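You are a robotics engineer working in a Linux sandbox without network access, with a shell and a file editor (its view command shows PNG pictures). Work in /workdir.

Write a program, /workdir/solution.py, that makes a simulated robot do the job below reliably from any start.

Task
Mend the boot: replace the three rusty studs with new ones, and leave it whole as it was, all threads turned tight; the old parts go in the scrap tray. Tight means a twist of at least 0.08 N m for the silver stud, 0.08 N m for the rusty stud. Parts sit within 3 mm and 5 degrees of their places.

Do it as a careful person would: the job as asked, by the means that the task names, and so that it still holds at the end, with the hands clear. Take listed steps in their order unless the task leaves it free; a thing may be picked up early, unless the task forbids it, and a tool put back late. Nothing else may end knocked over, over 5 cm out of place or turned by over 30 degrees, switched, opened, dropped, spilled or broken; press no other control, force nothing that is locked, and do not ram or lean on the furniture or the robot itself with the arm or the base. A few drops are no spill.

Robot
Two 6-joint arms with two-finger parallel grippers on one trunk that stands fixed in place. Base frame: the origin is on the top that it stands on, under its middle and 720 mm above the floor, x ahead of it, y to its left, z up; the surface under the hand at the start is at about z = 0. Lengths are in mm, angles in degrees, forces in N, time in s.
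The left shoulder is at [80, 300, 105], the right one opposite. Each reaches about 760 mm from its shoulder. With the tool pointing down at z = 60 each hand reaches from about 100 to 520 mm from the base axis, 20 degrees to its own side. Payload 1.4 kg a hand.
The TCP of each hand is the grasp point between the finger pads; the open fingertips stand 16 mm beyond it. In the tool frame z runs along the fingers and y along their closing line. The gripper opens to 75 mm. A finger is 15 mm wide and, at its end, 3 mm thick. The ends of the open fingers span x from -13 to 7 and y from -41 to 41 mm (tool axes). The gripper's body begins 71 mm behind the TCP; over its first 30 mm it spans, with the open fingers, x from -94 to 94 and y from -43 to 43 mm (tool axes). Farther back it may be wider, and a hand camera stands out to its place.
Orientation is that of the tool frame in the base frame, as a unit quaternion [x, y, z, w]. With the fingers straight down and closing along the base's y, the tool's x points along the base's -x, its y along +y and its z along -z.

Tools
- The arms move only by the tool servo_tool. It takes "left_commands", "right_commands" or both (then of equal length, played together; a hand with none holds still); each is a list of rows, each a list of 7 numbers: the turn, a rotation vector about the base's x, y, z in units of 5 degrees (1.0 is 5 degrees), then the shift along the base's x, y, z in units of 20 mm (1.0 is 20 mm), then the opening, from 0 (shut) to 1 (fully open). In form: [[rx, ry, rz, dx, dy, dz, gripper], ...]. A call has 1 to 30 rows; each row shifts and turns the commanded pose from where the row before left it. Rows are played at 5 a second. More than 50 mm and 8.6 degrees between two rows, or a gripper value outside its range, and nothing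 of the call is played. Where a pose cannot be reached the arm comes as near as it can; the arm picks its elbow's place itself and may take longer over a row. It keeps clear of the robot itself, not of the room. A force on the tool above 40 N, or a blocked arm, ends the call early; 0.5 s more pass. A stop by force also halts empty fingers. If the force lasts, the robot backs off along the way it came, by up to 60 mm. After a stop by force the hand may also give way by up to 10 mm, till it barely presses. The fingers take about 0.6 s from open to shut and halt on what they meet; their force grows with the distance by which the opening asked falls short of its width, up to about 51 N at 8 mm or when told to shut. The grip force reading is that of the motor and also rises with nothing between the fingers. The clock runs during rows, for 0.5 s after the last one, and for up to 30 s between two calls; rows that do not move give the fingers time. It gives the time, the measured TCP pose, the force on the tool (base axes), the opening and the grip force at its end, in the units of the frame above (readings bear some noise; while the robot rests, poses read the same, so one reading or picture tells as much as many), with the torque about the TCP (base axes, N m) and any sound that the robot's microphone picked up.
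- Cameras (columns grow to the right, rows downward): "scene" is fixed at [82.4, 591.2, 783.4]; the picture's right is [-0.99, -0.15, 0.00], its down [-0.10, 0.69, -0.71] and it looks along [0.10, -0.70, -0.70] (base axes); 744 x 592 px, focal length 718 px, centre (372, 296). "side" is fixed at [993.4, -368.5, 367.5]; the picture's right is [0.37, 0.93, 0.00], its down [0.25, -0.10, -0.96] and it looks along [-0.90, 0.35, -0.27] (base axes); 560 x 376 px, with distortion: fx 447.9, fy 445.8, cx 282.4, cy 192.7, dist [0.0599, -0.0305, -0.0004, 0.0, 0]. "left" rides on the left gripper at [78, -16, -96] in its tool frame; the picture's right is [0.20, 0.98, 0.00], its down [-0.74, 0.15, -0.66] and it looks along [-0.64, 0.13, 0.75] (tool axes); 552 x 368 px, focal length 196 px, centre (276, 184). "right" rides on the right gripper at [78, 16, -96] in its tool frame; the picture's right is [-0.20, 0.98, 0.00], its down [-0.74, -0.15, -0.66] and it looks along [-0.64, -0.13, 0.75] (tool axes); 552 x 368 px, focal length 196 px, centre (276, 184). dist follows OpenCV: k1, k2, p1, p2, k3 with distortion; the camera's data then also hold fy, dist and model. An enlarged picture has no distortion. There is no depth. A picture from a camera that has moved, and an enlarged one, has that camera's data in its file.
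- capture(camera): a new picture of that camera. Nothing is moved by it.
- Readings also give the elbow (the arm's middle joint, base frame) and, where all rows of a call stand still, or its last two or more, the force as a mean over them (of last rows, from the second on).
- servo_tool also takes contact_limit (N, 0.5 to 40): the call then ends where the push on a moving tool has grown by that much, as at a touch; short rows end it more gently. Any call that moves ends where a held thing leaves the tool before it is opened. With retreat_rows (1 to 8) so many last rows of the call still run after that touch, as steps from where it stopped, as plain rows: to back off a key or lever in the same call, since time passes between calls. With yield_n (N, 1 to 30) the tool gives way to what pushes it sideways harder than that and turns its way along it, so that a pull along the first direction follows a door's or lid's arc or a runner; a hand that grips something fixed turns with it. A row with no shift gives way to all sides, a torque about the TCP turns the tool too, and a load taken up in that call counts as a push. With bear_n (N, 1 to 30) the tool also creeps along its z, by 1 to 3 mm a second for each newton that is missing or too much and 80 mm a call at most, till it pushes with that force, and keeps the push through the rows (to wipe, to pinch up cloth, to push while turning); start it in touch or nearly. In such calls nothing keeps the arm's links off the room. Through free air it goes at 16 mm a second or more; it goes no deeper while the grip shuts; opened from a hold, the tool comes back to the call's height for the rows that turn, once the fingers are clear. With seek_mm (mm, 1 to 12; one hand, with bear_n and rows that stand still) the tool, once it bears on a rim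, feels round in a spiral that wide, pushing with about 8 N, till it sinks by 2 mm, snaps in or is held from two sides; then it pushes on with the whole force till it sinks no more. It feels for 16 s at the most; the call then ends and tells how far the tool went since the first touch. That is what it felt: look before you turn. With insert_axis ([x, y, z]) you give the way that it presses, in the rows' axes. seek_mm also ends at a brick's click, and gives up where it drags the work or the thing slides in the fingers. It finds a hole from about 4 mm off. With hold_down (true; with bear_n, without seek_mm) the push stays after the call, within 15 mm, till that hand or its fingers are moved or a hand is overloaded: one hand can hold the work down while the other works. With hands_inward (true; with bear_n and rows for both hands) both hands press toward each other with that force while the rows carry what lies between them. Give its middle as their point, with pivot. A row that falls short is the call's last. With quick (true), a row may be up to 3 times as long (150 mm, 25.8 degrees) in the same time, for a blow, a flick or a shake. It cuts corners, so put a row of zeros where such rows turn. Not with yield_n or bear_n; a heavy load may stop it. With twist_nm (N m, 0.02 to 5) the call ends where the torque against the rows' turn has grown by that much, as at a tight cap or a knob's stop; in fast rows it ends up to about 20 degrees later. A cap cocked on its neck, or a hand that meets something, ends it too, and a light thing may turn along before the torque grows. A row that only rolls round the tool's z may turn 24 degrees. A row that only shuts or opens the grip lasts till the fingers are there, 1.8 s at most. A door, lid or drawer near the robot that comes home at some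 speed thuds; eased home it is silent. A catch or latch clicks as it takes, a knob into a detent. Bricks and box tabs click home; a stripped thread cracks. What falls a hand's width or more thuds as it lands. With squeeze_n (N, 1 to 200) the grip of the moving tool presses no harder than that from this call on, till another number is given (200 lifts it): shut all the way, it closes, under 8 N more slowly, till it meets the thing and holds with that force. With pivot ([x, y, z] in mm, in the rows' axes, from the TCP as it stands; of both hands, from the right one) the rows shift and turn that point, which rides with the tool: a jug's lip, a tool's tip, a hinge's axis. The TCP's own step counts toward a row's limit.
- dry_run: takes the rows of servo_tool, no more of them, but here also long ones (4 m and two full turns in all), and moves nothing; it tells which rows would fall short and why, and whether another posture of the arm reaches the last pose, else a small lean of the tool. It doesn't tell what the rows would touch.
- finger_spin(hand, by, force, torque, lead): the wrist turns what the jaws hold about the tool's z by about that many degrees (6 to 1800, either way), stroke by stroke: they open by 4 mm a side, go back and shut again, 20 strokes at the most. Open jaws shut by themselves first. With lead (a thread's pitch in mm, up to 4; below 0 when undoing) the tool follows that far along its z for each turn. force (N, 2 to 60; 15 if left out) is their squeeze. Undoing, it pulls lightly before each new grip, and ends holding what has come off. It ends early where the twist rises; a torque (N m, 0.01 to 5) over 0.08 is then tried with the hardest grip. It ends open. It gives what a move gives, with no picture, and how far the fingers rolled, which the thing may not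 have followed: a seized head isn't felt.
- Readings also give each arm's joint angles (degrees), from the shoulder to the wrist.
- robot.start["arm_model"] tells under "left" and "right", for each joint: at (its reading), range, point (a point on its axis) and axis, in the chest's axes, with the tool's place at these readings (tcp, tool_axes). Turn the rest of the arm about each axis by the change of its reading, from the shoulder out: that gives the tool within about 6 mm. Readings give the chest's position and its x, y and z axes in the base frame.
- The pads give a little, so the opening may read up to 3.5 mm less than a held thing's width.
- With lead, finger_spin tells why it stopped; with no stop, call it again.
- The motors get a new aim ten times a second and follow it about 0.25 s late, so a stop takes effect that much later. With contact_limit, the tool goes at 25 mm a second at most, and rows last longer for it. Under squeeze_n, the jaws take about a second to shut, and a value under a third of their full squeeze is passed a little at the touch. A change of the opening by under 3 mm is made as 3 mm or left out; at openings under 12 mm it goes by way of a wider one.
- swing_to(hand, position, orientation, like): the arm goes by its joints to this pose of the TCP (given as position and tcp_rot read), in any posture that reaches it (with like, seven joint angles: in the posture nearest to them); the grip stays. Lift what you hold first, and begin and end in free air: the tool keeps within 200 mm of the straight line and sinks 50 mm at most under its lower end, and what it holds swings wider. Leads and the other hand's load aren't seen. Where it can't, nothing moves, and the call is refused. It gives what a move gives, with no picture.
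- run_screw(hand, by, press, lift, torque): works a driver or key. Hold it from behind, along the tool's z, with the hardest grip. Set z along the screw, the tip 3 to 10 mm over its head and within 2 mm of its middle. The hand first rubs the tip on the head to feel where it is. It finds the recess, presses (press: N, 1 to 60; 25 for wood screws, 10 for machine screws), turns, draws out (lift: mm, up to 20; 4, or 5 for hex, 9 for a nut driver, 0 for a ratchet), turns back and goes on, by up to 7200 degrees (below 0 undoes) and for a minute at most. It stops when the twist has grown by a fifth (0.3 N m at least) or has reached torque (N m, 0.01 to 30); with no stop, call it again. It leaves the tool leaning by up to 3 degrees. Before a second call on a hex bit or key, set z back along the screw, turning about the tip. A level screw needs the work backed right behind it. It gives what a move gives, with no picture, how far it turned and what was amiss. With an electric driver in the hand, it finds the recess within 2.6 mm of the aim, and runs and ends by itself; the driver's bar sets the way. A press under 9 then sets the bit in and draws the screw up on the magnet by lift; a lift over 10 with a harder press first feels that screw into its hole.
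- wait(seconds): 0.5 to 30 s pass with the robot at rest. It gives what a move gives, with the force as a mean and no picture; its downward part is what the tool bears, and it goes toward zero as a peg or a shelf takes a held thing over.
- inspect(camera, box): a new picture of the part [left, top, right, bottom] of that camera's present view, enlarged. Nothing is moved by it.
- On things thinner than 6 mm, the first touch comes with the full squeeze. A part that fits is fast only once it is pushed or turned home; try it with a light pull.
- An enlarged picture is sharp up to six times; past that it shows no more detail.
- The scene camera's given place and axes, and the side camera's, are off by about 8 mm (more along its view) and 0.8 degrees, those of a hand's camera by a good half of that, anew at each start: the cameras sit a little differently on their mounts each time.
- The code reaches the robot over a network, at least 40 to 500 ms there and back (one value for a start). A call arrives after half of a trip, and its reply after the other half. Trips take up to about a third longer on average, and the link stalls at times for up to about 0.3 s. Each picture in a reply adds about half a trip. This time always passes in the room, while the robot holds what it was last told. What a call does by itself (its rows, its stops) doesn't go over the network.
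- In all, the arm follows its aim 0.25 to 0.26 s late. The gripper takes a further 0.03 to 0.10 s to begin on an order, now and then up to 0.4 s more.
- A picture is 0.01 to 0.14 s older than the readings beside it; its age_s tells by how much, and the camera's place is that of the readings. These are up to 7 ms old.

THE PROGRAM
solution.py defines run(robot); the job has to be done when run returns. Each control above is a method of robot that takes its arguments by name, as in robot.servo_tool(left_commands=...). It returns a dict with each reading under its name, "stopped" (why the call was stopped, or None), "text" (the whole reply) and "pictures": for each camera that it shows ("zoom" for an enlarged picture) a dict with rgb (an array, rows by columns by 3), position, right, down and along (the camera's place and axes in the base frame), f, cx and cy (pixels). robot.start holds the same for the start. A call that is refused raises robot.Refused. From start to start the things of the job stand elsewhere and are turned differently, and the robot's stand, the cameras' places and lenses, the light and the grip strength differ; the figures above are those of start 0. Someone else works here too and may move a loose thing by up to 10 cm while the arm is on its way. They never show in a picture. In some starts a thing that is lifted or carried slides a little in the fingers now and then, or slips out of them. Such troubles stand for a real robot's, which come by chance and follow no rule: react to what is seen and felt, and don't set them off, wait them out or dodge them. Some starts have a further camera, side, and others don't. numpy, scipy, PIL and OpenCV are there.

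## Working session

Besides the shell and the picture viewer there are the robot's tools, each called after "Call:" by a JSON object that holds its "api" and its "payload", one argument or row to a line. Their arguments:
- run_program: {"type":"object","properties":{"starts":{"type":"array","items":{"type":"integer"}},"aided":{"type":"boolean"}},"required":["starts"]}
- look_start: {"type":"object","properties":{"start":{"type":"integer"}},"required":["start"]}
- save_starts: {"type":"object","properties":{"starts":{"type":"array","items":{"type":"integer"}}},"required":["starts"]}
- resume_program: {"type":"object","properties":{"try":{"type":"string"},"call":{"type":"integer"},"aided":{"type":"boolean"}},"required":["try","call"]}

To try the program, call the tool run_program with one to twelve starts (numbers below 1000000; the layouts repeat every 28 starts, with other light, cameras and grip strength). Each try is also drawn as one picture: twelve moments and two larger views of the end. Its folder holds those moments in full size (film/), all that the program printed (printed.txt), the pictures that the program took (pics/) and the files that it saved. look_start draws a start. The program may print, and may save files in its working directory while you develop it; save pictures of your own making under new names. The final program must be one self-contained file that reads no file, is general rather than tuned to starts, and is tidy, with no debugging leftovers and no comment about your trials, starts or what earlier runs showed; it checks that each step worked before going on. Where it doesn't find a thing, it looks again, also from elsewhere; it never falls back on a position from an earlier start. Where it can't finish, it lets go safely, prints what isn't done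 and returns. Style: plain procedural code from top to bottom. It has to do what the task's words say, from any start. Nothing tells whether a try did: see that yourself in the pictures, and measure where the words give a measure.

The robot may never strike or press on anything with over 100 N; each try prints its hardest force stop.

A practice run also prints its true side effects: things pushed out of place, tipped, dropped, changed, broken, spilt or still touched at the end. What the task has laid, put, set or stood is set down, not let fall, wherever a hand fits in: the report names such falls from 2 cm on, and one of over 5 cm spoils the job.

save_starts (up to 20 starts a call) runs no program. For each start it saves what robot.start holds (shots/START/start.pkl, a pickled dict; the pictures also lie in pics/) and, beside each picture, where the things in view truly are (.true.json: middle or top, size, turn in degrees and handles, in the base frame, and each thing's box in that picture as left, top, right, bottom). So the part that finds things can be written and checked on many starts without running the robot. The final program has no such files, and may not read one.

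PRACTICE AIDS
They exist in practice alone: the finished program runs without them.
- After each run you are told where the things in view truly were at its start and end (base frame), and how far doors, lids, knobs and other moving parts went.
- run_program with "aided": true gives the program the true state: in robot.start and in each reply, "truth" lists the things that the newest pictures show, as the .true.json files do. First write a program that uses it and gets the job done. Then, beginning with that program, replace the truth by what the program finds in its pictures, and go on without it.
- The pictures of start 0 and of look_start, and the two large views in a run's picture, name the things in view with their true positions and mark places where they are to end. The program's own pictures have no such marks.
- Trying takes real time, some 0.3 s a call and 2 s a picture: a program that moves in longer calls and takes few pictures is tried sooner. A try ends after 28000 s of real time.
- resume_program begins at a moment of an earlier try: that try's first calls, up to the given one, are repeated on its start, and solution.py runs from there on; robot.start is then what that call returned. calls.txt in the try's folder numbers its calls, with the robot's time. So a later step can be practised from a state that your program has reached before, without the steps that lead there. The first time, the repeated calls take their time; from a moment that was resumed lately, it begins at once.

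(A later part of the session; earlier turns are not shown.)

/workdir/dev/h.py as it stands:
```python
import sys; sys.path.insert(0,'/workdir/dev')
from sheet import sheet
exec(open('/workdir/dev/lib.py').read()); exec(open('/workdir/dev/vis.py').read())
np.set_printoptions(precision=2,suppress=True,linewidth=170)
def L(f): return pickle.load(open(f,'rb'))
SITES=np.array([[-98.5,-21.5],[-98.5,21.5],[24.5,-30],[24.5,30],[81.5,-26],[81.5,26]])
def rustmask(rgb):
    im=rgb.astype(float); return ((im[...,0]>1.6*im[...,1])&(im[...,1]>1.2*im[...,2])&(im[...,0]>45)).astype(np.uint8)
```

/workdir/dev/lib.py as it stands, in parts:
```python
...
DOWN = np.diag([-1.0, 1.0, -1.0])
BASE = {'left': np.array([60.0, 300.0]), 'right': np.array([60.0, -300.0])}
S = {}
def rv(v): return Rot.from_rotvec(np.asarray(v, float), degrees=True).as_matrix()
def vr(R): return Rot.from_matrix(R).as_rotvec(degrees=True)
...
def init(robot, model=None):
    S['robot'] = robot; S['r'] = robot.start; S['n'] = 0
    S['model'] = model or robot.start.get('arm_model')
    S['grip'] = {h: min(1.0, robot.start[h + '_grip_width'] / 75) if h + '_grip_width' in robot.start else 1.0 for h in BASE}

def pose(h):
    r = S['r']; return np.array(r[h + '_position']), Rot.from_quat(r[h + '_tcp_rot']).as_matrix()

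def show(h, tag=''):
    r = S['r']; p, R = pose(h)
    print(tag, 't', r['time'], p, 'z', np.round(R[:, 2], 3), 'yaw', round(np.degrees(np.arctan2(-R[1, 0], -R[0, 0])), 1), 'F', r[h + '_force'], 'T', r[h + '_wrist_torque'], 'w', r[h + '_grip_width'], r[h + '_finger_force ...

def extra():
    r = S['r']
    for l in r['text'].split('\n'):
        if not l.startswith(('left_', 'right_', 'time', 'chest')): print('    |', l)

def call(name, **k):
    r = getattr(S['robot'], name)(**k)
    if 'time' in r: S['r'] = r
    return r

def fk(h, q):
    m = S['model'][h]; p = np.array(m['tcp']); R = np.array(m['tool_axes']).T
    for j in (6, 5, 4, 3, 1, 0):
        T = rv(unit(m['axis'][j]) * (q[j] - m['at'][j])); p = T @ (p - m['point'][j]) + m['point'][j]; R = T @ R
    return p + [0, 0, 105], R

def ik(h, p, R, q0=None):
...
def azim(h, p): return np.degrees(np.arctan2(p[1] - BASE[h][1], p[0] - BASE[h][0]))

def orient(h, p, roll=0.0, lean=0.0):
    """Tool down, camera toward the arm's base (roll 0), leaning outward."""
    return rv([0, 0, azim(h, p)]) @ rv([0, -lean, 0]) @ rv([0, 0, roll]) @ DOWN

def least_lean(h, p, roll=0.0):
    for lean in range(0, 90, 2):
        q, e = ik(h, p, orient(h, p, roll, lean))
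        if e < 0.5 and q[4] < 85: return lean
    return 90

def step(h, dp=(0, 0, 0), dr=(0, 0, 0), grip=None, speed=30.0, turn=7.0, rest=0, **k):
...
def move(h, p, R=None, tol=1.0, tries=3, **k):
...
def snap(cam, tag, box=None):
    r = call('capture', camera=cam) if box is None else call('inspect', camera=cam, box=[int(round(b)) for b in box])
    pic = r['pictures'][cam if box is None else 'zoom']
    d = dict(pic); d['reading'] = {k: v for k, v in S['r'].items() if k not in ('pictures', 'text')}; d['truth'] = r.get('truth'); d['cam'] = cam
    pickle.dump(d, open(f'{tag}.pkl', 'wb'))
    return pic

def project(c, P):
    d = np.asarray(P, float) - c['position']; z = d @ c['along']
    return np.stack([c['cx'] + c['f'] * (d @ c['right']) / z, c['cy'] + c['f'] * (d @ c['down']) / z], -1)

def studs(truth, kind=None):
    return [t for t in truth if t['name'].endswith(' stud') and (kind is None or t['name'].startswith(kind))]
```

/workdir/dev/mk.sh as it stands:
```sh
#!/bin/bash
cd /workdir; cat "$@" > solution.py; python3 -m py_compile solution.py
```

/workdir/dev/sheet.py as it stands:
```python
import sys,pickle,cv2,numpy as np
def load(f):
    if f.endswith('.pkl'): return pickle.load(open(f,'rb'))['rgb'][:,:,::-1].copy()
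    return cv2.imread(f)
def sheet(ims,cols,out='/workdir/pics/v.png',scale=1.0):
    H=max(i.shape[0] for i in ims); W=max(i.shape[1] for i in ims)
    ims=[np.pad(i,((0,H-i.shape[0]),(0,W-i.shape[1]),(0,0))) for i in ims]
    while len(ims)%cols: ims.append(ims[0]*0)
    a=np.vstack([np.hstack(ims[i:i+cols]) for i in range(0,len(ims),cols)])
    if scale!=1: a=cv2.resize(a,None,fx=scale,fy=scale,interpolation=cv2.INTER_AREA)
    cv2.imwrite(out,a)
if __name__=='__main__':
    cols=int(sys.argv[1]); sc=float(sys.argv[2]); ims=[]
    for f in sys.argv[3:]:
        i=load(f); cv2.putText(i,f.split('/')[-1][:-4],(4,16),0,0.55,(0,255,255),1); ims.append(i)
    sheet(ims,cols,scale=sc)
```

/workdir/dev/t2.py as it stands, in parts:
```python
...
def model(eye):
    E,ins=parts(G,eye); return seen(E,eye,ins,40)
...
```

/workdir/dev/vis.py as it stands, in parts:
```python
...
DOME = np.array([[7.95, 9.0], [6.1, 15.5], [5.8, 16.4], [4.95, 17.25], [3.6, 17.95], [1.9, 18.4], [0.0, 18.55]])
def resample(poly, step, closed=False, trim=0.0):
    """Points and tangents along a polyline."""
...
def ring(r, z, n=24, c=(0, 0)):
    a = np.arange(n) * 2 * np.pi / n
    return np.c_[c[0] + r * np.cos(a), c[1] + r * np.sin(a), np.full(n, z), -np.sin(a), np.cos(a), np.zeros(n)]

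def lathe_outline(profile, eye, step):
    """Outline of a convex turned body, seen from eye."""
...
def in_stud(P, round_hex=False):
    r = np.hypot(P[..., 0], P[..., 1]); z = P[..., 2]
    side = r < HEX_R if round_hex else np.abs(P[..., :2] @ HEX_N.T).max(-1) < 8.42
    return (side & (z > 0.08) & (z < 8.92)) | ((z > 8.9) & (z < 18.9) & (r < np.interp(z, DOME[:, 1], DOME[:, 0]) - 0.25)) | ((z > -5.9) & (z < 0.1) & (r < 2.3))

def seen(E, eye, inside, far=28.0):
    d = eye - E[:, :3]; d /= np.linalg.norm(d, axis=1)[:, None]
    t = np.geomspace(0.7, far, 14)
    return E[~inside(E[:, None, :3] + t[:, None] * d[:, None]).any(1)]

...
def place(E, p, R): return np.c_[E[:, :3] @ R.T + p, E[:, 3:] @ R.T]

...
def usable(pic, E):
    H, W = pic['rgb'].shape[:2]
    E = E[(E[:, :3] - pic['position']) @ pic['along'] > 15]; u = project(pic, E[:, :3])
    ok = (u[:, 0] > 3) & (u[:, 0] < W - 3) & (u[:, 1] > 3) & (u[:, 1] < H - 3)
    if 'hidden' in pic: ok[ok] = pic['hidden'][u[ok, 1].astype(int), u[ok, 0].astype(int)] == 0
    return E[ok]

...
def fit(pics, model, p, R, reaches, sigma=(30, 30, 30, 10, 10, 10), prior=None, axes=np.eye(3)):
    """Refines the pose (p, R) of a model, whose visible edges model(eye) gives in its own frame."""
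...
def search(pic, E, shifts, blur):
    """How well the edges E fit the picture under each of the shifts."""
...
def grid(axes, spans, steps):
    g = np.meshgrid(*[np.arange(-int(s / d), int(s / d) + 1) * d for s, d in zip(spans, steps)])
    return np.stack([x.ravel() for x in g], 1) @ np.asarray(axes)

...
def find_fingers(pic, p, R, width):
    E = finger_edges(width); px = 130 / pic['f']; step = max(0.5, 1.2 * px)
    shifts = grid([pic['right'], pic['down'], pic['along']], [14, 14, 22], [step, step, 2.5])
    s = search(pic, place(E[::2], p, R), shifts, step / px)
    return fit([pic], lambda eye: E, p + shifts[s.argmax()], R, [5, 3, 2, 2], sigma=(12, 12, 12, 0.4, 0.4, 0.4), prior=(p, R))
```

```bash
cd /workdir/dev; cat >> vis.py <<'E'

SITES = np.array([[-98.2, -21.4], [-98.2, 21.4], [24.4, -29.85], [24.4, 29.85], [81.2, -25.9], [81.2, 25.9]])
SOLE = np.array([[-131.9, 3.0], [-127.9, 19.5], [-117.6, 30.2], [-105, 33.6], [-93, 35.4], [-60, 34.5], [-30, 34.5], [-21, 35.2], [0, 39.5], [25, 45.35], [59, 46.7], [81, 43.75], [100, 37.2], [111.5, 30.3], [127.3, 14.0], [131.9, 3.0]])
BOSS_R, BOSS_H, SOLE_Z = 10.75, 7.0, 107.0

def _boot_fixed():
    rim = np.c_[np.vstack([SOLE * [1, -1], SOLE[::-1]]), np.zeros(2 * len(SOLE))]
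    stripe = [[-70.2, -4.75, 1.1], [103.8, -4.75, 1.1], [103.8, 4.75, 1.1], [-70.2, 4.75, 1.1]]
    return np.vstack([resample(rim, 3, True), resample(rim - [0, 0, 5.8], 3, True), resample(stripe, 2.5, True)] + [ring(BOSS_R, z, 30, c) for c in SITES for z in (0, BOSS_H)])
BOOT_E = _boot_fixed()

def boot_edges(eye, filled=(1,) * 6):
    def inside(X):
        r = (X[..., 2] < -0.05) & (np.abs(X[..., 1]) < np.interp(X[..., 0], *SOLE.T, left=-1, right=-1) - 0.1)
        for c, f in zip(SITES, filled):
            Y = X - [*c, BOSS_H]
            r |= (np.hypot(Y[..., 0], Y[..., 1]) < BOSS_R - 0.15) & (Y[..., 2] < -0.05)
            if f: r |= in_stud(Y, True)
        return r
    parts = [BOOT_E]
    for c, f in zip(SITES, filled):
        o = np.r_[c, BOSS_H]
        if f == 1: parts.append(lathe_outline(DOME, eye - o, 1.5) + np.r_[o, 0, 0, 0])
        if f == 0: parts.append(ring(3.0, BOSS_H, 16, c))
    return seen(np.vstack(parts), eye, inside, 40)

def hand_mask(pic, p, R, width, held=False):
    m = np.zeros(pic['rgb'].shape[:2], np.uint8)
    tip = [[x, y, z] for x, z, t in ((7, 17, 3.5), (-7, 17, 3.5), (7, -11, 8.5), (-31, -11, 8.5)) for y in (-0.5, t)]
    root = [[x, y, z] for x, z, t in ((7, -11, 8.5), (-31, -11, 8.5), (8, -70, 36), (-56, -40, 20), (-95, -60, 25)) for y in (-0.5, t)]
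    solids = [(np.array(part) + [0, width / 2, 0]) * [1, s, 1] for part in (tip, root) for s in (-1, 1)]
    solids.append(np.array([[x, y, z] for x in (-95, 9) for y in (-50, 50) for z in (-66, -100)]))
    for P in solids:
        cv2.fillConvexPoly(m, cv2.convexHull(np.round(project(pic, P @ R.T + p)).astype(np.int32)), 1)
    return cv2.dilate(m, np.ones((5, 5)))

def find_boot(pics, p, R, filled=(1,) * 6, span=30):
    pic = pics[0]; model = lambda eye: boot_edges(eye, filled)
    if span:
        px = np.linalg.norm(p - pic['position']) / pic['f']; step = max(2.0, span / 12)
        E = usable(pic, place(model(R.T @ (pic['position'] - p)), p, R))[::3]
        shifts = grid(np.eye(3), [span] * 3, [step] * 3)
        p = p + shifts[search(pic, E, shifts, 2.5).argmax()]
        p, R, q, A = fit([pic], model, p, R, [12, 10, 8, 6, 4, 3])
    return fit(pics, model, p, R, [5, 3, 2, 2])
E
sed -i 's/\[14, 14, 22\]/[17, 17, 28]/' vis.py
cat >> lib.py <<'E'

def joints(h): return np.array(S['r'][h + '_joint angles'])

def swing(h, p, R, grip=None, settle=True):
    """By the joints."""
    if grip is not None: S['grip'][h] = grip
    q0 = joints(h); q1, e = ik(h, p, R, q0)
    path = [fk(h, q0 + (q1 - q0) * t) for t in np.linspace(0, 1, 61)]
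    cost = np.cumsum([0] + [max(np.linalg.norm(b[0] - a[0]) / 30, np.linalg.norm(vr(b[1] @ a[1].T)) / 7) for a, b in zip(path, path[1:])])
    n = max(1, int(np.ceil(cost[-1]))); ts = np.interp(np.linspace(0, cost[-1], n + 1), cost, np.linspace(0, 1, 61))
    path = [fk(h, q0 + (q1 - q0) * t) for t in ts]
    rows = [[float(x) for x in [*(vr(b[1] @ a[1].T) / 5), *((b[0] - a[0]) / 20), S['grip'][h]]] for a, b in zip(path, path[1:])]
    for i in range(0, len(rows), 30):
        r = call('servo_tool', **{h + '_commands': rows[i:i + 30]})
        if r['stopped']: return r
    return move(h, p, R, tries=2) if settle else r

import sys, builtins
def log(*a):
    with open('log.txt', 'a') as f: builtins.print(*a, file=f)
print = log
np.set_printoptions(precision=2, suppress=True, linewidth=200)
E
sed -i 's/^np.set_printoptions(precision=2,suppress=True,linewidth=170)/print=builtins.print/' h.py
cat > e4.py <<'E'

def run(robot):
    init(robot)
    T = robot.start['truth']
    b = [t for t in T if t['name'] == 'football boot'][0]; pb = np.r_[b['centre'][:2], 107]; Rb = rv([0,0,b['yaw']])
    for h in BASE: snap(h, f'fing_{h}', [186, 105, 370, 228])
    for h, ks in (('right', (4, 3)), ('left', (0, 3))):
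        step(h, [0, 0, 25]); p = np.r_[BASE[h] + [200, 0], 230]; swing(h, p, orient(h, p, 0, 20))
        n = 0
        for k in ks:
            c = pb + Rb @ np.r_[SITES[k], 0]
            for roll, lean, z in ((0, 0, 185), (60, 0, 185), (100, 0, 185), (-50, 0, 185), (-100, 0, 185), (0, 30, 200), (90, 40, 200), (0, 0, 170)):
                p = np.r_[c[:2], z]; lean = max(lean, least_lean(h, p, roll))
                swing(h, p, orient(h, p, roll, lean), grip=0); show(h)
                snap(h, f'{h}{n:02d}'); n += 1
        p = np.r_[BASE[h] + [200, 0], 230]; swing(h, p, orient(h, p, 0, 20))
    pickle.dump(robot.start['arm_model'], open('model.pkl', 'wb'))
E
./mk.sh dev/lib.py dev/vis.py dev/e4.py
```

```text
(no output)
```

Call:
{"api": "run_program", "payload": {
  "starts": [0,3],
  "aided": true
}}

```text
start 0: the program ran to its end; ended at 154 s after 129 calls; force stops 0; side effects: none; picture: runs/008_start0/film.png
truly, at the start (base frame, mm): football boot middle [147.0, 11.0, 57.0], turned -83.0 degrees; silver stud middle [266.0, -432.0, 9.0], turned 24.0 degrees; silver stud middle [157.0, 112.0, 120.0], turned -83.0 degrees; silver stud middle [120.0, -17.0, 120.0], turned -83.0 degrees; silver stud middle [200.0, -413.0, 9.0], turned -180.0 degrees; silver stud middle [264.0, -169.0, 9.0], turned 124.0 degrees; silver stud middle [183.0, -66.0, 120.0], turned -83.0 degrees; rusty stud middle [114.0, 106.0, 120.0], turned -83.0 degrees; rusty stud middle [180.0, -9.0, 120.0], turned -83.0 degrees; rusty stud middle [131.0, -73.0, 120.0], turned -83.0 degrees; scrap tray top [375.0, -305.0, 12.0], turned -90.0 degrees; black right sandal middle [416.0, 310.0, 40.0], turned 136.0 degrees; scrap tray middle [375.0, -305.0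, 19.0], turned -90.0 degrees; stud board middle [335.0, -305.0, 9.0], turned -90.0 degrees; pale blue toothbrush middle [415.0, 141.0, 7.0], turned 95.0 degrees; steel pump dish middle [630.0, 292.0, 95.0], slid to -0.0 (shut 0.0, open 6.0)
truly, at the end (base frame, mm): football boot middle [147.0, 11.0, 57.0], turned -83.0 degrees; silver stud middle [266.0, -432.0, 9.0], turned 24.0 degrees; silver stud middle [157.0, 112.0, 120.0], turned -83.0 degrees; silver stud middle [120.0, -17.0, 120.0], turned -83.0 degrees; silver stud middle [200.0, -413.0, 9.0], turned -180.0 degrees; silver stud middle [264.0, -169.0, 9.0], turned 124.0 degrees; silver stud middle [183.0, -66.0, 120.0], turned -83.0 degrees; rusty stud middle [114.0, 106.0, 120.0], turned -83.0 degrees; rusty stud middle [180.0, -9.0, 120.0], turned -83.0 degrees; rusty stud middle [131.0, -73.0, 120.0], turned -83.0 degrees; scrap tray top [375.0, -305.0, 12.0], turned -90.0 degrees; stud board middle [335.0, -305.0, 9.0], turned -90.0 degrees; scrap tray middle [375.0, -305.0, 19.0], turned -90.0 degrees; black right sandal middle [416.0, 310.0, 40.0], turned 136.0 degrees; cream brush cup middle [310.0, -520.0, 48.0], turned -90.0 degrees; pale blue toothbrush middle [415.0, 141.0, 7.0], turned 95.0 degrees
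truly, parts that move: steel pump dish slides from 0 (shut) to 6 (open) mm: -0 at the start, -0 to -0 on the way, -0 at the end

start 3: the program ran to its end; ended at 165 s after 136 calls; force stops 0; side effects: none; picture: runs/008_start3/film.png
truly, at the start (base frame, mm): football boot middle [196.0, 57.0, 57.0], turned -86.0 degrees; silver stud middle [232.0, -287.0, 9.0], turned 91.0 degrees; silver stud middle [212.0, 157.0, 120.0], turned -86.0 degrees; silver stud middle [168.0, 31.0, 120.0], turned -86.0 degrees; silver stud middle [228.0, -115.0, 9.0], turned -60.0 degrees; silver stud middle [340.0, -369.0, 9.0], turned 179.0 degrees; silver stud middle [227.0, -22.0, 120.0], turned -86.0 degrees; rusty stud middle [169.0, 154.0, 120.0], turned -86.0 degrees; rusty stud middle [228.0, 35.0, 120.0], turned -86.0 degrees; rusty stud middle [175.0, -26.0, 120.0], turned -86.0 degrees; scrap tray top [430.0, -236.0, 12.0], turned -88.0 degrees; black right sandal middle [416.0, 360.0, 40.0], turned 136.0 degrees; scrap tray middle [430.0, -236.0, 19.0], turned -88.0 degrees; stud board middle [390.0, -237.0, 9.0], turned -88.0 degrees; pale blue toothbrush middle [415.0, 191.0, 7.0], turned 95.0 degrees; cream brush cup middle [310.0, -470.0, 48.0], turned -90.0 degrees
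truly, at the end (base frame, mm): football boot middle [196.0, 57.0, 57.0], turned -86.0 degrees; silver stud middle [232.0, -287.0, 9.0], turned 91.0 degrees; silver stud middle [212.0, 157.0, 120.0], turned -86.0 degrees; silver stud middle [168.0, 31.0, 120.0], turned -86.0 degrees; silver stud middle [228.0, -115.0, 9.0], turned -60.0 degrees; silver stud middle [340.0, -369.0, 9.0], turned 179.0 degrees; silver stud middle [227.0, -22.0, 120.0], turned -86.0 degrees; rusty stud middle [169.0, 154.0, 120.0], turned -86.0 degrees; rusty stud middle [228.0, 35.0, 120.0], turned -86.0 degrees; rusty stud middle [175.0, -26.0, 120.0], turned -86.0 degrees; scrap tray top [430.0, -236.0, 12.0], turned -88.0 degrees; cream brush cup middle [310.0, -470.0, 48.0], turned -90.0 degrees; stud board middle [390.0, -237.0, 9.0], turned -88.0 degrees; black right sandal middle [416.0, 360.0, 40.0], turned 136.0 degrees; scrap tray middle [430.0, -236.0, 19.0], turned -88.0 degrees; pale blue toothbrush middle [415.0, 191.0, 7.0], turned 95.0 degrees
truly, parts that move: steel pump dish slides from 0 (shut) to 6 (open) mm: -0 at the start, -0 to -0 on the way, -0 at the end
```

```bash
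cd /workdir/dev; cat > t5.py <<'E'
from h import *
def tool(pic,h):
    r=pic['reading']; return np.array(r[h+'_position']),Rot.from_quat(r[h+'_tcp_rot']).as_matrix(),r[h+'_grip_width']
D={}
for run,pb,yaw in (('008_start0',[147,11,107],-83),('008_start3',[196,57,107],-86.4)):
    pb=np.array(pb,float); Rb=rv([0,0,yaw])
    for h in ('right','left'):
        pic=L(f'/workdir/runs/{run}/fing_{h}.pkl'); p,R,w=tool(pic,h); p2,R2,q,A=find_fingers(pic,p,R,75); dp,dR=R.T@(p2-p),R.T@R2
        print(run,h,'mount',dp,vr(dR),round(q,2)); D[run,h]=[]
        for n in range(16):
            pic=L(f'/workdir/runs/{run}/{h}{n:02d}.pkl'); p,R,w=tool(pic,h); pa,Ra=p+R@dp,R@dR
            pic['hidden']=hand_mask(pic,pa,Ra,w)
            p3,R3,q,A=find_boot([pic],pb+(pa-p),Rb)
            W=Rb@R3.T; pt=pb+W@(pa-p3); Rt=W@Ra; qq=np.array(pic['reading'][h+'_joint angles'])
            if n%8<7 and (run=='008_start0' or n<8): print(n,round(q,2),'dp',pt-p,'dR',vr(Rt@R.T),'tool',R.T@(pt-p),vr(R.T@Rt),'q',qq[[0,1,3,4,5,6]].round())
            if q>0.45: D[run,h].append((qq,p,R,pt,Rt))
pickle.dump(D,open('/tmp/D.pkl','wb'))
E
time python3 t5.py
```

```text
008_start0 right mount [ 8.84  5.23 -7.76] [-0.16 -0.13 -0.28] 0.85
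0 0.7 dp [ 7.84 -5.56 -3.5 ] dR [-2.53 -2.06 -1.46] tool [ 3.37 -9.12  3.18] [2.85 1.82 1.17] q [73. -2. 92. 84. 90. -0.]
1 0.76 dp [ 8.12 -5.28 -3.37] dR [-2.5  -1.89 -1.2 ] tool [ 9.53 -2.11  3.13] [-0.24  3.22  0.92] q [ 82.  -6.  96.  84.  91. -51.]
2 0.68 dp [ 9.65 -6.11 -2.01] dR [-2.9  -2.55 -1.3 ] tool [10.3   5.07  1.66] [-2.58  3.01  0.94] q [ 84. -12. 102.  84.  91. -89.]
3 0.76 dp [ 7.2  -6.42 -4.53] dR [-3.01 -1.89 -1.08] tool [-3.88 -9.06  4.06] [ 3.57 -0.67  0.78] q [65. -5. 95. 84. 89. 42.]
4 0.75 dp [ 7.7  -6.67 -6.42] dR [-3.01 -1.59 -1.04] tool [-10.02  -2.98   5.96] [ 1.9  -2.91  0.76] q [ 61. -12. 102.  84.  89.  89.]
5 0.73 dp [ 7.8  -5.7  -6.95] dR [-2.63 -1.33 -1.97] tool [ 6.21 -9.1   4.51] [2.77 2.13 0.65] q [ 73. -23. 108.  65.  91.   0.]
6 0.73 dp [ 9.64 -5.92 -8.15] dR [-2.24 -1.36 -1.99] tool [10.91  7.42  4.5 ] [-1.75  2.77  0.27] q [ 91. -40. 126.  56. 102. -76.]
8 0.76 dp [ 6.36 -5.56 -2.95] dR [-3.08 -1.58 -1.2 ] tool [ 3.09 -8.    2.55] [2.77 2.24 0.83] q [68. 14. 75. 84. 90.  0.]
9 0.68 dp [ 6.56 -6.89 -2.58] dR [-2.19 -1.78 -1.54] tool [ 9.58 -0.81  2.15] [0.16 2.94 1.29] q [ 75.  11.  79.  85.  91. -53.]
10 0.68 dp [ 7.83 -8.46 -3.53] dR [-2.5  -1.6  -1.54] tool [9.35 7.03 2.92] [-2.14  2.25  1.24] q [ 76.   4.  88.  82.  91. -92.]
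11 0.53 dp [ 7.76 -8.32 -2.47] dR [-1.51  0.01 -0.46] tool [ -4.72 -10.45   1.97] [1.47 0.43 0.4 ] q [62. 12. 77. 85. 90. 44.]
12 0.75 dp [ 6.87 -6.09 -6.42] dR [-3.93 -1.15 -1.11] tool [-9.22 -2.04  6.02] [ 2.65 -3.2   0.85] q [59.  4. 88. 83. 89. 92.]
13 0.77 dp [ 6.02 -5.96 -6.31] dR [-2.89 -0.87 -1.93] tool [ 5.96 -7.84  3.81] [2.61 2.34 0.73] q [68. -7. 97. 60. 90. -0.]
14 0.67 dp [ 7.88 -7.53 -8.77] dR [-2.02 -0.78 -2.11] tool [10.1   8.76  4.12] [-1.59  2.48  0.66] q [ 80. -23. 119.  45.  98. -81.]
008_start0 left mount [ 0.02 -2.88 -0.08] [ 0.34 -0.08 -0.09] 0.8
0 0.67 dp [ 4.63 -3.81  3.67] dR [ 0.86 -2.69  0.78] tool [-5.23  3.46 -3.18] [-2.88  0.11 -0.51] q [74. -9. 99. 85. 90.  0.]
1 0.7 dp [ 3.51 -3.22 -0.54] dR [ 1.1  -4.56  0.92] tool [-4.14 -2.16  1.09] [-2.23 -4.22 -0.28] q [ 64. -15. 104.  84.  89.  49.]
2 0.75 dp [ 5.05 -3.07 -0.61] dR [ 1.62 -4.45  1.23] tool [-3.23 -4.83  1.23] [ 0.5  -4.84 -0.54] q [ 60. -22. 109.  85.  88.  86.]
3 0.71 dp [ 1.44 -3.51  2.45] dR [-0.7  -4.51  1.18] tool [-2.25  3.43 -1.89] [-4.18  2.09 -0.59] q [ 84. -14. 103.  83.  92. -41.]
4 0.71 dp [ 3.74 -2.93  4.44] dR [-1.01 -4.07  1.39] tool [ 3.54  3.82 -3.89] [-1.35  4.11 -0.87] q [ 89. -21. 109.  85.  92. -86.]
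5 0.69 dp [ 1.83 -2.4   2.39] dR [ 0.06 -3.3   2.47] tool [-3.63  1.1  -0.66] [-4.   -0.85 -0.52] q [ 74. -31. 111.  69.  90.   0.]
6 0.72 dp [ 4.6  -1.36 -1.13] dR [ 1.23 -2.57  2.66] tool [-4.05 -1.26  2.5 ] [-0.46 -3.86 -0.24] q [ 49. -47. 127.  62.  74.  71.]
8 0.71 dp [-1.15 -3.75  1.02] dR [ 0.43 -4.47  1.11] tool [-3.2  -2.42 -0.59] [-4.44 -1.2  -0.5 ] q [69. 18. 69. 85. 90. -0.]
9 0.68 dp [ 1.56 -4.55 -1.37] dR [ 1.63 -4.51  1.06] tool [-2.15 -4.05  2.  ] [-2.37 -4.28 -0.41] q [62. 13. 76. 83. 89. 53.]
10 0.7 dp [ 2.62 -3.77 -0.97] dR [ 1.51 -3.99  0.89] tool [-0.28 -4.45  1.45] [ 0.82 -4.26 -0.42] q [61.  8. 83. 83. 89. 92.]
11 0.76 dp [ 0.44 -2.32  2.89] dR [ 0.24 -3.93  1.37] tool [-2.07  1.8  -2.53] [-3.42  2.24 -0.82] q [ 75.  14.  75.  83.  91. -44.]
12 0.7 dp [ 2.6  -2.06  3.99] dR [ 0.33 -3.74  1.09] tool [ 2.24  2.91 -3.66] [-0.38  3.83 -0.71] q [ 77.   8.  83.  83.  91. -92.]
13 0.72 dp [-1.31 -2.49  1.91] dR [ 0.44 -3.2   2.38] tool [-2.56 -2.12 -0.71] [-3.92 -0.73 -0.47] q [69. -3. 93. 60. 90. -0.]
14 0.69 dp [ 1.9  -3.77  0.64] dR [ 1.28 -2.72  2.96] tool [-0.38 -3.63  2.21] [-0.16 -4.2  -0.34] q [ 58. -20. 116.  44.  83.  82.]
008_start3 right mount [ 5.46  1.66 -3.07] [-0.09 -0.02  0.37] 0.84
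0 0.71 dp [-6.16  5.57 -5.03] dR [ 0.53 -1.44 -0.37] tool [-1.98  7.85  5.36] [ 1.16 -1.05  0.2 ] q [67. 10. 80. 82. 90. -0.]
1 0.74 dp [-8.67  5.62 -6.73] dR [ 0.55 -1.52 -0.44] tool [-9.41  4.09  6.83] [1.56 0.52 0.32] q [ 74.   7.  84.  84.  91. -53.]
2 0.73 dp [-6.51  4.4  -5.07] dR [ 0.31 -0.57 -0.53] tool [-7.4  -2.54  5.12] [0.42 0.52 0.51] q [ 76.   2.  89.  85.  91. -91.]
3 0.75 dp [-5.3   5.49 -3.9 ] dR [ 0.42 -1.98 -0.14] tool [3.75 6.47 4.18] [ 0.17 -2.02 -0.03] q [61.  8. 82. 84. 89. 44.]
4 0.72 dp [-5.13  5.43 -4.22] dR [ 0.29 -2.59 -0.33] tool [7.2  1.42 4.44] [-1.66 -2.03  0.15] q [58.  2. 89. 85. 89. 91.]
5 0.74 dp [-7.17  5.22 -2.73] dR [ 0.43 -1.6  -0.06] tool [-0.44  8.65  3.32] [ 1.17 -1.02 -0.6 ] q [ 67. -11. 100.  61.  90.  -0.]
6 0.74 dp [-8.84  2.73 -2.92] dR [ 0.18 -1.09  0.01] tool [-9.22  2.51  1.64] [ 0.58  0.72 -0.61] q [ 80. -27. 120.  47.  98. -80.]
008_start3 left mount [ 0.84 -3.47  0.11] [ 0.08  0.2  -0.01] 0.76
0 0.69 dp [-2.54 -5.04  0.19] dR [-0.8  -2.77  1.29] tool [-2.6  -5.01  0.15] [-1.93 -2.27 -1.04] q [ 54. -15. 103.  84.  90.  -0.]
1 0.7 dp [-1.38 -4.44 -0.21] dR [ 0.28 -3.37  1.16] tool [ 1.92 -4.2   0.59] [ 0.05 -3.5  -0.76] q [ 42. -19. 107.  85.  88.  48.]
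2 0.73 dp [-1.11 -2.82  0.98] dR [ 0.86 -3.16  1.39] tool [ 2.83 -1.32 -0.63] [ 1.73 -3.03 -0.72] q [ 36. -29. 113.  84.  87.  83.]
3 0.67 dp [-5.83 -5.64  0.93] dR [-0.68 -2.9   1.41] tool [-6.93 -4.25 -0.79] [-3.09  0.16 -1.14] q [ 64. -18. 106.  84.  92. -40.]
4 0.69 dp [-4.92 -3.62  1.9 ] dR [-1.46 -1.54  1.26] tool [-5.94  1.5  -1.85] [-1.94  1.   -1.16] q [ 71. -29. 114.  84.  93. -84.]
5 0.71 dp [-4.84 -4.54  2.65] dR [-0.92 -2.63  1.34] tool [-1.97 -6.61 -1.87] [-2.02 -2.32 -0.36] q [ 53. -34. 113.  71.  90.   0.]
6 0.71 dp [-3.03 -0.85  4.39] dR [ 0.3  -2.88  1.83] tool [ 2.96 -1.94 -4.08] [ 1.5  -3.08  0.21] q [ 24. -50. 127.  67.  71.  67.]
real	0m25.244s
user	0m25.718s
sys	0m1.266s
```

```bash
cd /workdir/dev; cat > ctl.py <<'E'

def calibrate(h):
    pic = snap(h, f'fing_{h}', [186, 105, 370, 228]); p, R = pose(h)
    p2, R2, q, A = find_fingers(pic, p, R, S['r'][h + '_grip_width'])
    S.setdefault('mount', {})[h] = (R.T @ (p2 - p), R.T @ R2); S.setdefault('err', {})[h] = (np.zeros(3), np.eye(3))
    print('mount', h, S['mount'][h][0], round(q, 2))

def true_pose(h):
    p, R = pose(h); dp, dR = S['err'][h]; return p + dp, dR @ R

def view(h, tag, box=None):
    """Picture with the camera at its believed true place."""
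    S['n'] += 1
    pic = dict(snap(h, f"{S['n']:03d}_{tag}", box)); p, R = pose(h); mp, mR = S['mount'][h]; pt, Rt = true_pose(h)
    W = Rt @ (R @ mR).T
    pic['position'] = pt + W @ (pic['position'] - p - R @ mp)
    for k in ('right', 'down', 'along'): pic[k] = W @ pic[k]
    pic['hidden'] = hand_mask(pic, pt, Rt, S['r'][h + '_grip_width'])
    pickle.dump(dict(pic, tool=(pt, Rt), reading={k: v for k, v in S['r'].items() if k not in ('pictures', 'text')}), open(f"{S['n']:03d}_{tag}.pkl", 'wb'))
    return pic

def zoom_on(pic, P, k=3.0):
    u = project(pic, P); w, hh = 276 / k, 184 / k
    u = np.clip(u, [w, hh], [552 - w, 368 - hh]); return [u[0] - w, u[1] - hh, u[0] + w, u[1] + hh]

def correct(h, seen_pose, known_pose):
    W = known_pose[1] @ seen_pose[1].T; pt, Rt = true_pose(h); p, R = pose(h)
    S['err'][h] = (known_pose[0] + W @ (pt - seen_pose[0]) - p, W @ Rt @ R.T)

def site(k, z=0.0): return S['boot'][0] + S['boot'][1] @ np.r_[SITES[k], BOSS_H + z]

def sight_boot(h, k=None, span=0):
    pics = [view(h, 'boot')]
    if k is not None: pics.append(view(h, 'bootz', zoom_on(pics[0], site(k, 4))))
    p, R, q, A = find_boot(pics, *S['boot'], S['filled'], span)
    correct(h, (p, R), S['boot']); print('  sight', round(q, 2), 'err', S['err'][h][0], vr(S['err'][h][1]), 'true', true_pose(h)[0], true_pose(h)[1][:, 2])
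    return pics

def goto(h, p, R, how=move, **k):
    dp, dR = S['err'][h]; return how(h, np.asarray(p) - dp, dR.T @ R, **k)

def down(yaw): return rv([0, 0, yaw]) @ DOWN

def flat_yaw(h, p, base_yaw, roll):
    want = azim(h, p) + roll; return want + (base_yaw - want + 30) % 60 - 30

def truth_of(near):
    T = call('capture', camera='scene').get('truth') or []
    t = min(studs(T), key=lambda t: np.linalg.norm(np.array(t['centre']) - near))
    return t['name'], t['centre'], t['yaw'], t['tilt'], t['foot_top_z']

def save_state(): pickle.dump({k: v for k, v in S.items() if k not in ('robot', 'r')}, open('state.pkl', 'wb'))
def load_state(robot, run):
    S.update(pickle.load(open(f'/workdir/runs/{run}/state.pkl', 'rb'))); S['robot'] = robot; S['r'] = robot.start
    if 'time' not in S['r']: call('wait', seconds=0.5)
E
cat > e5.py <<'E'

def run(robot):
    init(robot)
    T = robot.start['truth']
    b = [t for t in T if t['name'] == 'football boot'][0]; S['boot'] = (np.r_[b['centre'][:2], 107.], rv([0,0,b['yaw']])); S['filled'] = [1]*6
    h = 'right'; k = 4; calibrate(h)
    step(h, [0, 0, 25]); p = np.r_[BASE[h] + [200, 0], 200]; swing(h, p, orient(h, p, 0, 12))
    p = site(k, 70); swing(h, p, orient(h, p, 0, least_lean(h, p)), grip=0.45)
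    sight_boot(h, None, 30)
    R = down(flat_yaw(h, p, b['yaw'] + 90, -50))
    goto(h, site(k, 45), R); sight_boot(h, k)
    goto(h, site(k, 27), R); sight_boot(h, k)
    goto(h, site(k, 17.5), R, contact_limit=8); show(h); sight_boot(h, k)
    step(h, grip=0, rest=3, squeeze_n=15); show(h, 'shut'); sight_boot(h, k); print(truth_of(site(k)))
    save_state()
    for i in range(9):
        r = call('finger_spin', hand=h, by=-360, force=30, lead=-0.8); show(h, 'spin'); extra(); print(truth_of(site(k)))
        view(h, 'spin', [216, 110, 336, 190])
        if r[h + '_grip_width'] < 18.5: break
E
./mk.sh dev/lib.py dev/vis.py dev/ctl.py dev/e5.py
```

```text
(no output)
```

Call:
{"api": "run_program", "payload": {
  "starts": [0],
  "aided": true
}}

```text
start 0: the program ran to its end; ended at 233 s after 34 calls; force stops 0; side effects: boot stand is still touched; picture: runs/009_start0/film.png
truly, at the start (base frame, mm): football boot middle [147.0, 11.0, 57.0], turned -83.0 degrees; silver stud middle [266.0, -432.0, 9.0], turned 24.0 degrees; silver stud middle [157.0, 112.0, 120.0], turned -83.0 degrees; silver stud middle [120.0, -17.0, 120.0], turned -83.0 degrees; silver stud middle [200.0, -413.0, 9.0], turned -180.0 degrees; silver stud middle [264.0, -169.0, 9.0], turned 124.0 degrees; silver stud middle [183.0, -66.0, 120.0], turned -83.0 degrees; rusty stud middle [114.0, 106.0, 120.0], turned -83.0 degrees; rusty stud middle [180.0, -9.0, 120.0], turned -83.0 degrees; rusty stud middle [131.0, -73.0, 120.0], turned -83.0 degrees; scrap tray top [375.0, -305.0, 12.0], turned -90.0 degrees; black right sandal middle [416.0, 310.0, 40.0], turned 136.0 degrees; scrap tray middle [375.0, -305.0, 19.0], turned -90.0 degrees; stud board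 middle [335.0, -305.0, 9.0], turned -90.0 degrees; pale blue toothbrush middle [415.0, 141.0, 7.0], turned 95.0 degrees; steel pump dish middle [630.0, 292.0, 95.0], slid to -0.0 (shut 0.0, open 6.0)
truly, at the end (base frame, mm): football boot middle [148.0, 10.0, 57.0], turned -81.0 degrees; silver stud middle [266.0, -432.0, 9.0], turned 24.0 degrees; silver stud middle [154.0, 110.0, 120.0], turned -81.0 degrees; silver stud middle [123.0, -19.0, 120.0], turned -81.0 degrees; silver stud middle [200.0, -413.0, 9.0], turned -180.0 degrees; silver stud middle [264.0, -169.0, 9.0], turned 124.0 degrees; silver stud middle [187.0, -67.0, 120.0], turned -81.0 degrees; rusty stud middle [112.0, 104.0, 120.0], turned -81.0 degrees; rusty stud middle [182.0, -10.0, 120.0], turned -81.0 degrees; rusty stud middle [135.0, -75.0, 121.0], turned -154.0 degrees; scrap tray top [375.0, -305.0, 12.0], turned -90.0 degrees; black right sandal middle [416.0, 310.0, 40.0], turned 136.0 degrees; pale blue toothbrush middle [415.0, 141.0, 7.0], turned 95.0 degrees; steel pump dish middle [630.0, 292.0, 95.0], slid to -0.0 (shut 0.0, open 6.0); steel pump collar middle [630.0, 292.0, 48.0], turned -81.0 degrees; glass pump bottle middle [630.0, 292.0, 40.0], turned -81.0 degrees
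truly, parts that move: steel pump dish slides from 0 (shut) to 6 (open) mm: -0 at the start, -0 to -0 on the way, -0 at the end
```

```bash
cd /workdir; cat runs/009_start0/log.txt | cut -c1-400
```

```text
mount right [ 8.84  5.23 -7.77] 0.86
  sight 0.7 err [ 7.12 -5.26 -3.61] [-2.65 -2.26 -1.36] true [139.02 -77.16 179.49] [ 0.08  0.05 -1.  ]
  sight 0.64 err [ 8.49 -5.8  -4.82] [-3.36 -2.04 -1.16] true [132.59 -73.5  157.88] [-0.   -0.01 -1.  ]
  sight 0.7 err [ 8.87 -6.83 -4.91] [-3.31 -1.67 -1.11] true [131.67 -73.83 140.59] [-0.  0. -1.]
 t 16.6 [121.7 -65.6 136.5] z [-0.03  0.06 -1.  ] yaw 7.8 F [0.0, 1.2, 1.3] T [-0.02, 0.02, 0.0] w 33.4 0.1 q [64.4, -4.3, 0.0, 106.5, 75.4, 86.9, 56.6] None
  sight 0.73 err [ 8.32 -6.72 -4.65] [-3.21 -1.68 -1.07] true [130.02 -72.32 131.85] [-0.  0. -1.]
shut t 19.2 [121.5 -66.1 136.3] z [-0.03  0.06 -1.  ] yaw 8.1 F [0.3, 0.8, 2.4] T [-0.04, -0.03, 0.02] w 18.7 12.3 q [64.5, -4.3, 0.0, 106.5, 75.5, 87.0, 56.6] None
  sight 0.75 err [ 8.31 -6.78 -4.45] [-3.22 -1.63 -1.11] true [129.81 -72.88 131.85] [-0.  0. -1.]
('rusty stud', [131.0, -73.0, 120.0], -83.0, 0, [108.0, 133.0])
spin t 97.2 [120.8 -66.7 131.8] z [-0.02  0.07 -1.  ] yaw 3.4 F [0.4, 1.6, 0.4] T [-0.01, 0.0, 0.01] w 74.8 0.0 q [64.1, -6.1, 0.0, 109.1, 73.7, 86.9, 60.8] it turns too hard, or the strokes slip, at about 0.45 N m
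    | fingers rolled: -220.0
    | strokes: 6
    | stopped: it turns too hard, or the strokes slip, at about 0.45 N m
('rusty stud', [131.0, -73.0, 121.0], 117.0, 0, [108.0, 133.0])
spin t 179.3 [112.1 -70.8 126.6] z [-0.01  0.06 -1.  ] yaw -156.6 F [-0.1, -0.1, -0.1] T [0.03, -0.01, -0.02] w 74.8 0.0 q [86.2, -16.2, 0.0, 118.3, 74.7, 89.1, -117.2] None
    | fingers rolled: -127.0
    | strokes: 4
('rusty stud', [133.0, -75.0, 121.0], -139.0, 0, [109.0, 133.0])
spin t 233.1 [103.2 -69.4 125.6] z [-0.05  0.09 -0.99] yaw 159.6 F [0.4, 0.1, -0.1] T [0.0, 0.06, -0.07] w 0.0 26.6 q [87.3, -10.4, 0.0, 113.3, 72.0, 86.7, -72.0] the grip shut on nothing
    | fingers rolled: 0.0
    | strokes: 0
    | stopped: the grip shut on nothing
('rusty stud', [135.0, -75.0, 121.0], -154.0, 0, [109.0, 133.0])
```

View /workdir/runs/009_start0/film.png

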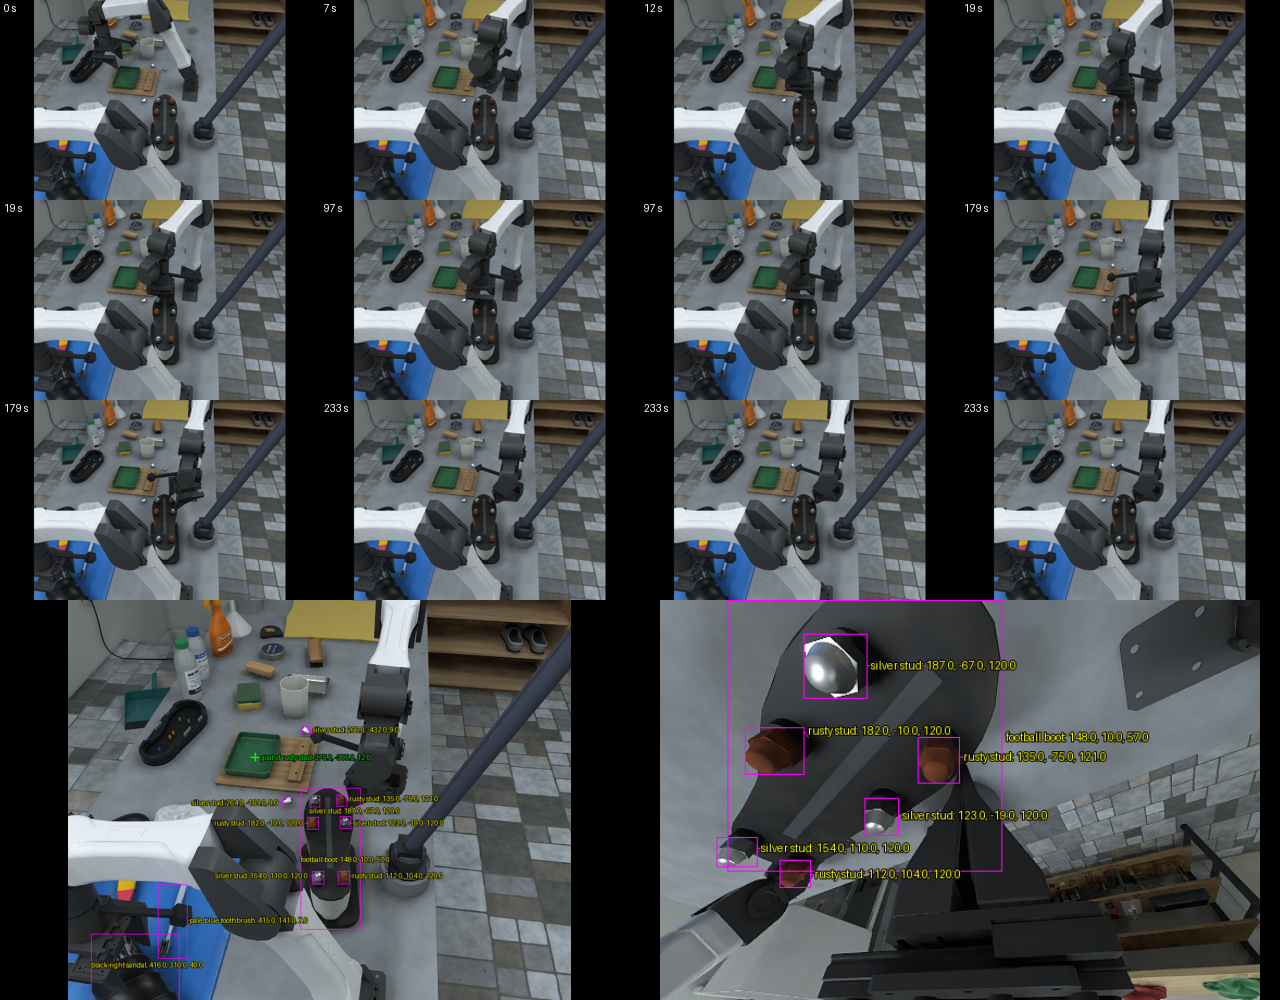

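```bash
cd /workdir/runs/009_start0; ls *.pkl | tr '\n' ' '; cat calls.txt | tail -16 | tr '\n' ';'; python3 ../../dev/sheet.py 3 1 007_bootz.pkl 009_bootz.pkl 010_spin.pkl
```

```text
001_boot.pkl 002_boot.pkl 003_bootz.pkl 004_boot.pkl 005_bootz.pkl 006_boot.pkl 007_bootz.pkl 008_boot.pkl 009_bootz.pkl 010_spin.pkl 011_spin.pkl 012_spin.pkl fing_right.pkl state.pkl 19 16.6 s servo_tool;20 16.7 s capture;21 16.8 s inspect;22 19.2 s servo_tool;23 19.3 s capture;24 19.4 s inspect;25 19.5 s capture;26 97.2 s finger_spin;27 97.3 s capture;28 97.4 s inspect;29 179.3 s finger_spin;30 179.4 s capture;31 179.5 s inspect;32 233.1 s finger_spin;33 233.2 s capture;34 233.3 s inspect;
```

View /workdir/pics/v.png

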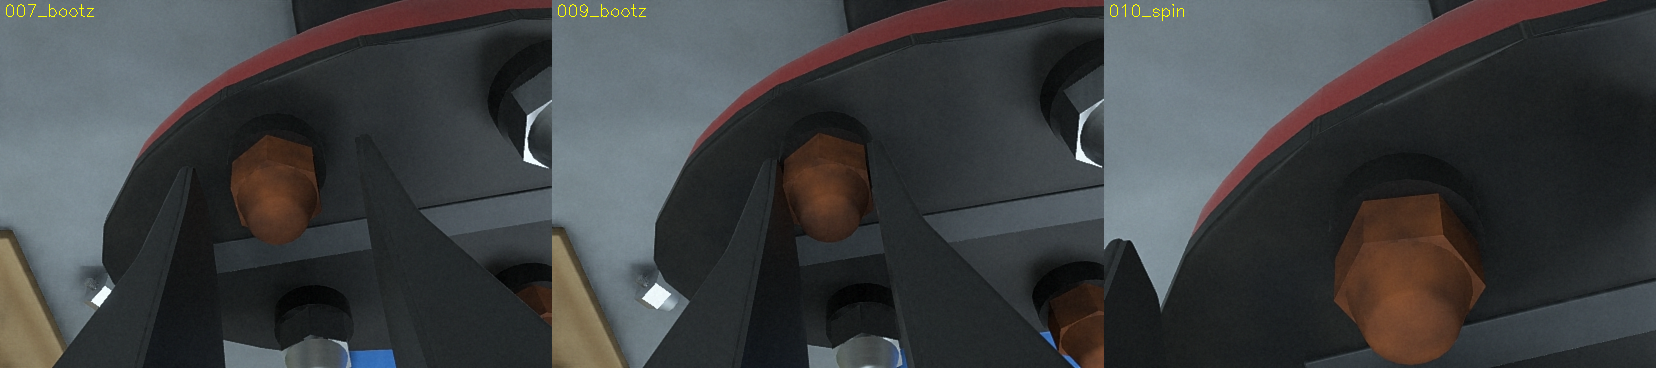

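```bash
cd /workdir/dev; cat > t6.py <<'E'
from h import *
D=L('/tmp/D.pkl'); idx=[0,1,3,4,5,6]
for (run,h),rows in D.items():
    S['model']=L(f'/workdir/runs/{run}/model.pkl')
    def pred(x,q,p,R,mode):
        dq=np.zeros(7); dq[idx]=x[:6]
        a,A=fk(h,q); b,B=fk(h,q+dq)
        if mode==0: return p+x[6:9], rv(x[9:12])@R
        if mode==1: return p+b-a, B@A.T@R
        if mode==2: return p+b-a+x[6:9], rv(x[9:12])@B@A.T@R
        if mode==3: return p+b-a+x[6:9]+R@x[12:15], rv(x[9:12])@B@A.T@R@rv(x[15:18])
        if mode==4: return p+x[6:9]+(rv(x[9:12])@R-R)@[44,0,0], rv(x[9:12])@R
    for mode in (0,4,1,2,3):
        def res(x): return np.concatenate([np.r_[(a:=pred(x,q,p,R,mode))[0]-pt,2*vr(a[1]@Rt.T)] for q,p,R,pt,Rt in rows]+[x*np.r_[[0.3]*6,[0.2]*3,[0.2 if mode in (0,4) else 0.7]*3,[1]*3,[2]*3]])
        s=least_squares(res,np.zeros(18),loss='soft_l1'); r=s.fun[:-18].reshape(-1,6)/[1,1,1,2,2,2]
        print(run,h,mode,'rms',np.sqrt((r**2).mean(0)),s.x[:6] if mode in (1,2) else '',s.x[6:12] if mode==2 else '')
E
python3 t6.py
```

```text
008_start0 right 0 rms [0.99 1.03 2.26 0.53 0.62 0.44]  
008_start0 right 4 rms [1.02 1.21 2.39 0.53 0.62 0.45]  
008_start0 right 1 rms [0.79 0.99 1.82 0.5  0.45 0.29] [-0.39  0.84  0.17  1.02  2.59  0.62] 
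008_start0 right 2 rms [0.59 1.02 0.78 0.49 0.43 0.24] [ 0.12 -0.3   1.67  0.26  2.02  1.43] [ 5.22  1.63  1.79 -0.71 -0.52  0.26]
008_start0 right 3 rms [0.37 0.85 0.66 0.49 0.43 0.25]  
008_start0 left 0 rms [1.89 0.82 1.84 0.75 0.76 0.72]  
008_start0 left 4 rms [1.9  0.87 0.9  0.75 0.75 0.72]  
008_start0 left 1 rms [1.34 0.93 0.9  0.31 0.69 0.14] [ 2.27  0.18 -0.39 -0.45  4.53  2.77] 
008_start0 left 2 rms [0.87 0.59 0.77 0.32 0.56 0.18] [ 1.21  0.07 -0.41 -0.33  3.76  2.34] [-3.05 -1.76 -0.54  0.31 -0.96 -0.42]
008_start0 left 3 rms [0.81 0.38 0.71 0.25 0.51 0.15]  
008_start3 right 0 rms [1.35 1.19 1.05 0.22 0.51 0.19]  
008_start3 right 4 rms [1.29 1.03 1.38 0.22 0.53 0.22]  
008_start3 right 1 rms [1.55 1.08 1.3  0.37 0.62 0.29] [ 1.84 -0.52  1.7  -1.99  1.38  1.79] 
008_start3 right 2 rms [0.6  0.51 0.48 0.24 0.38 0.19] [ 0.   -0.12  1.22 -2.54 -0.51  1.18] [-7.34 -1.7  -0.44 -1.27 -1.62  0.68]
008_start3 right 3 rms [0.56 0.43 0.49 0.17 0.32 0.18]  
008_start3 left 0 rms [1.54 1.28 1.54 0.71 0.55 0.24]  
008_start3 left 4 rms [1.4  1.41 1.76 0.72 0.54 0.24]  
008_start3 left 1 rms [2.73 1.23 1.8  0.53 1.02 0.23] [ 2.18 -0.89  0.67 -1.41  2.18  2.98] 
008_start3 left 2 rms [0.74 0.52 0.57 0.47 0.42 0.2 ] [ 0.18  0.04 -0.77 -1.22  0.84  1.19] [-8.72  0.55 -3.22  0.75 -1.17  0.17]
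008_start3 left 3 rms [0.72 0.41 0.44 0.22 0.22 0.16]  
```

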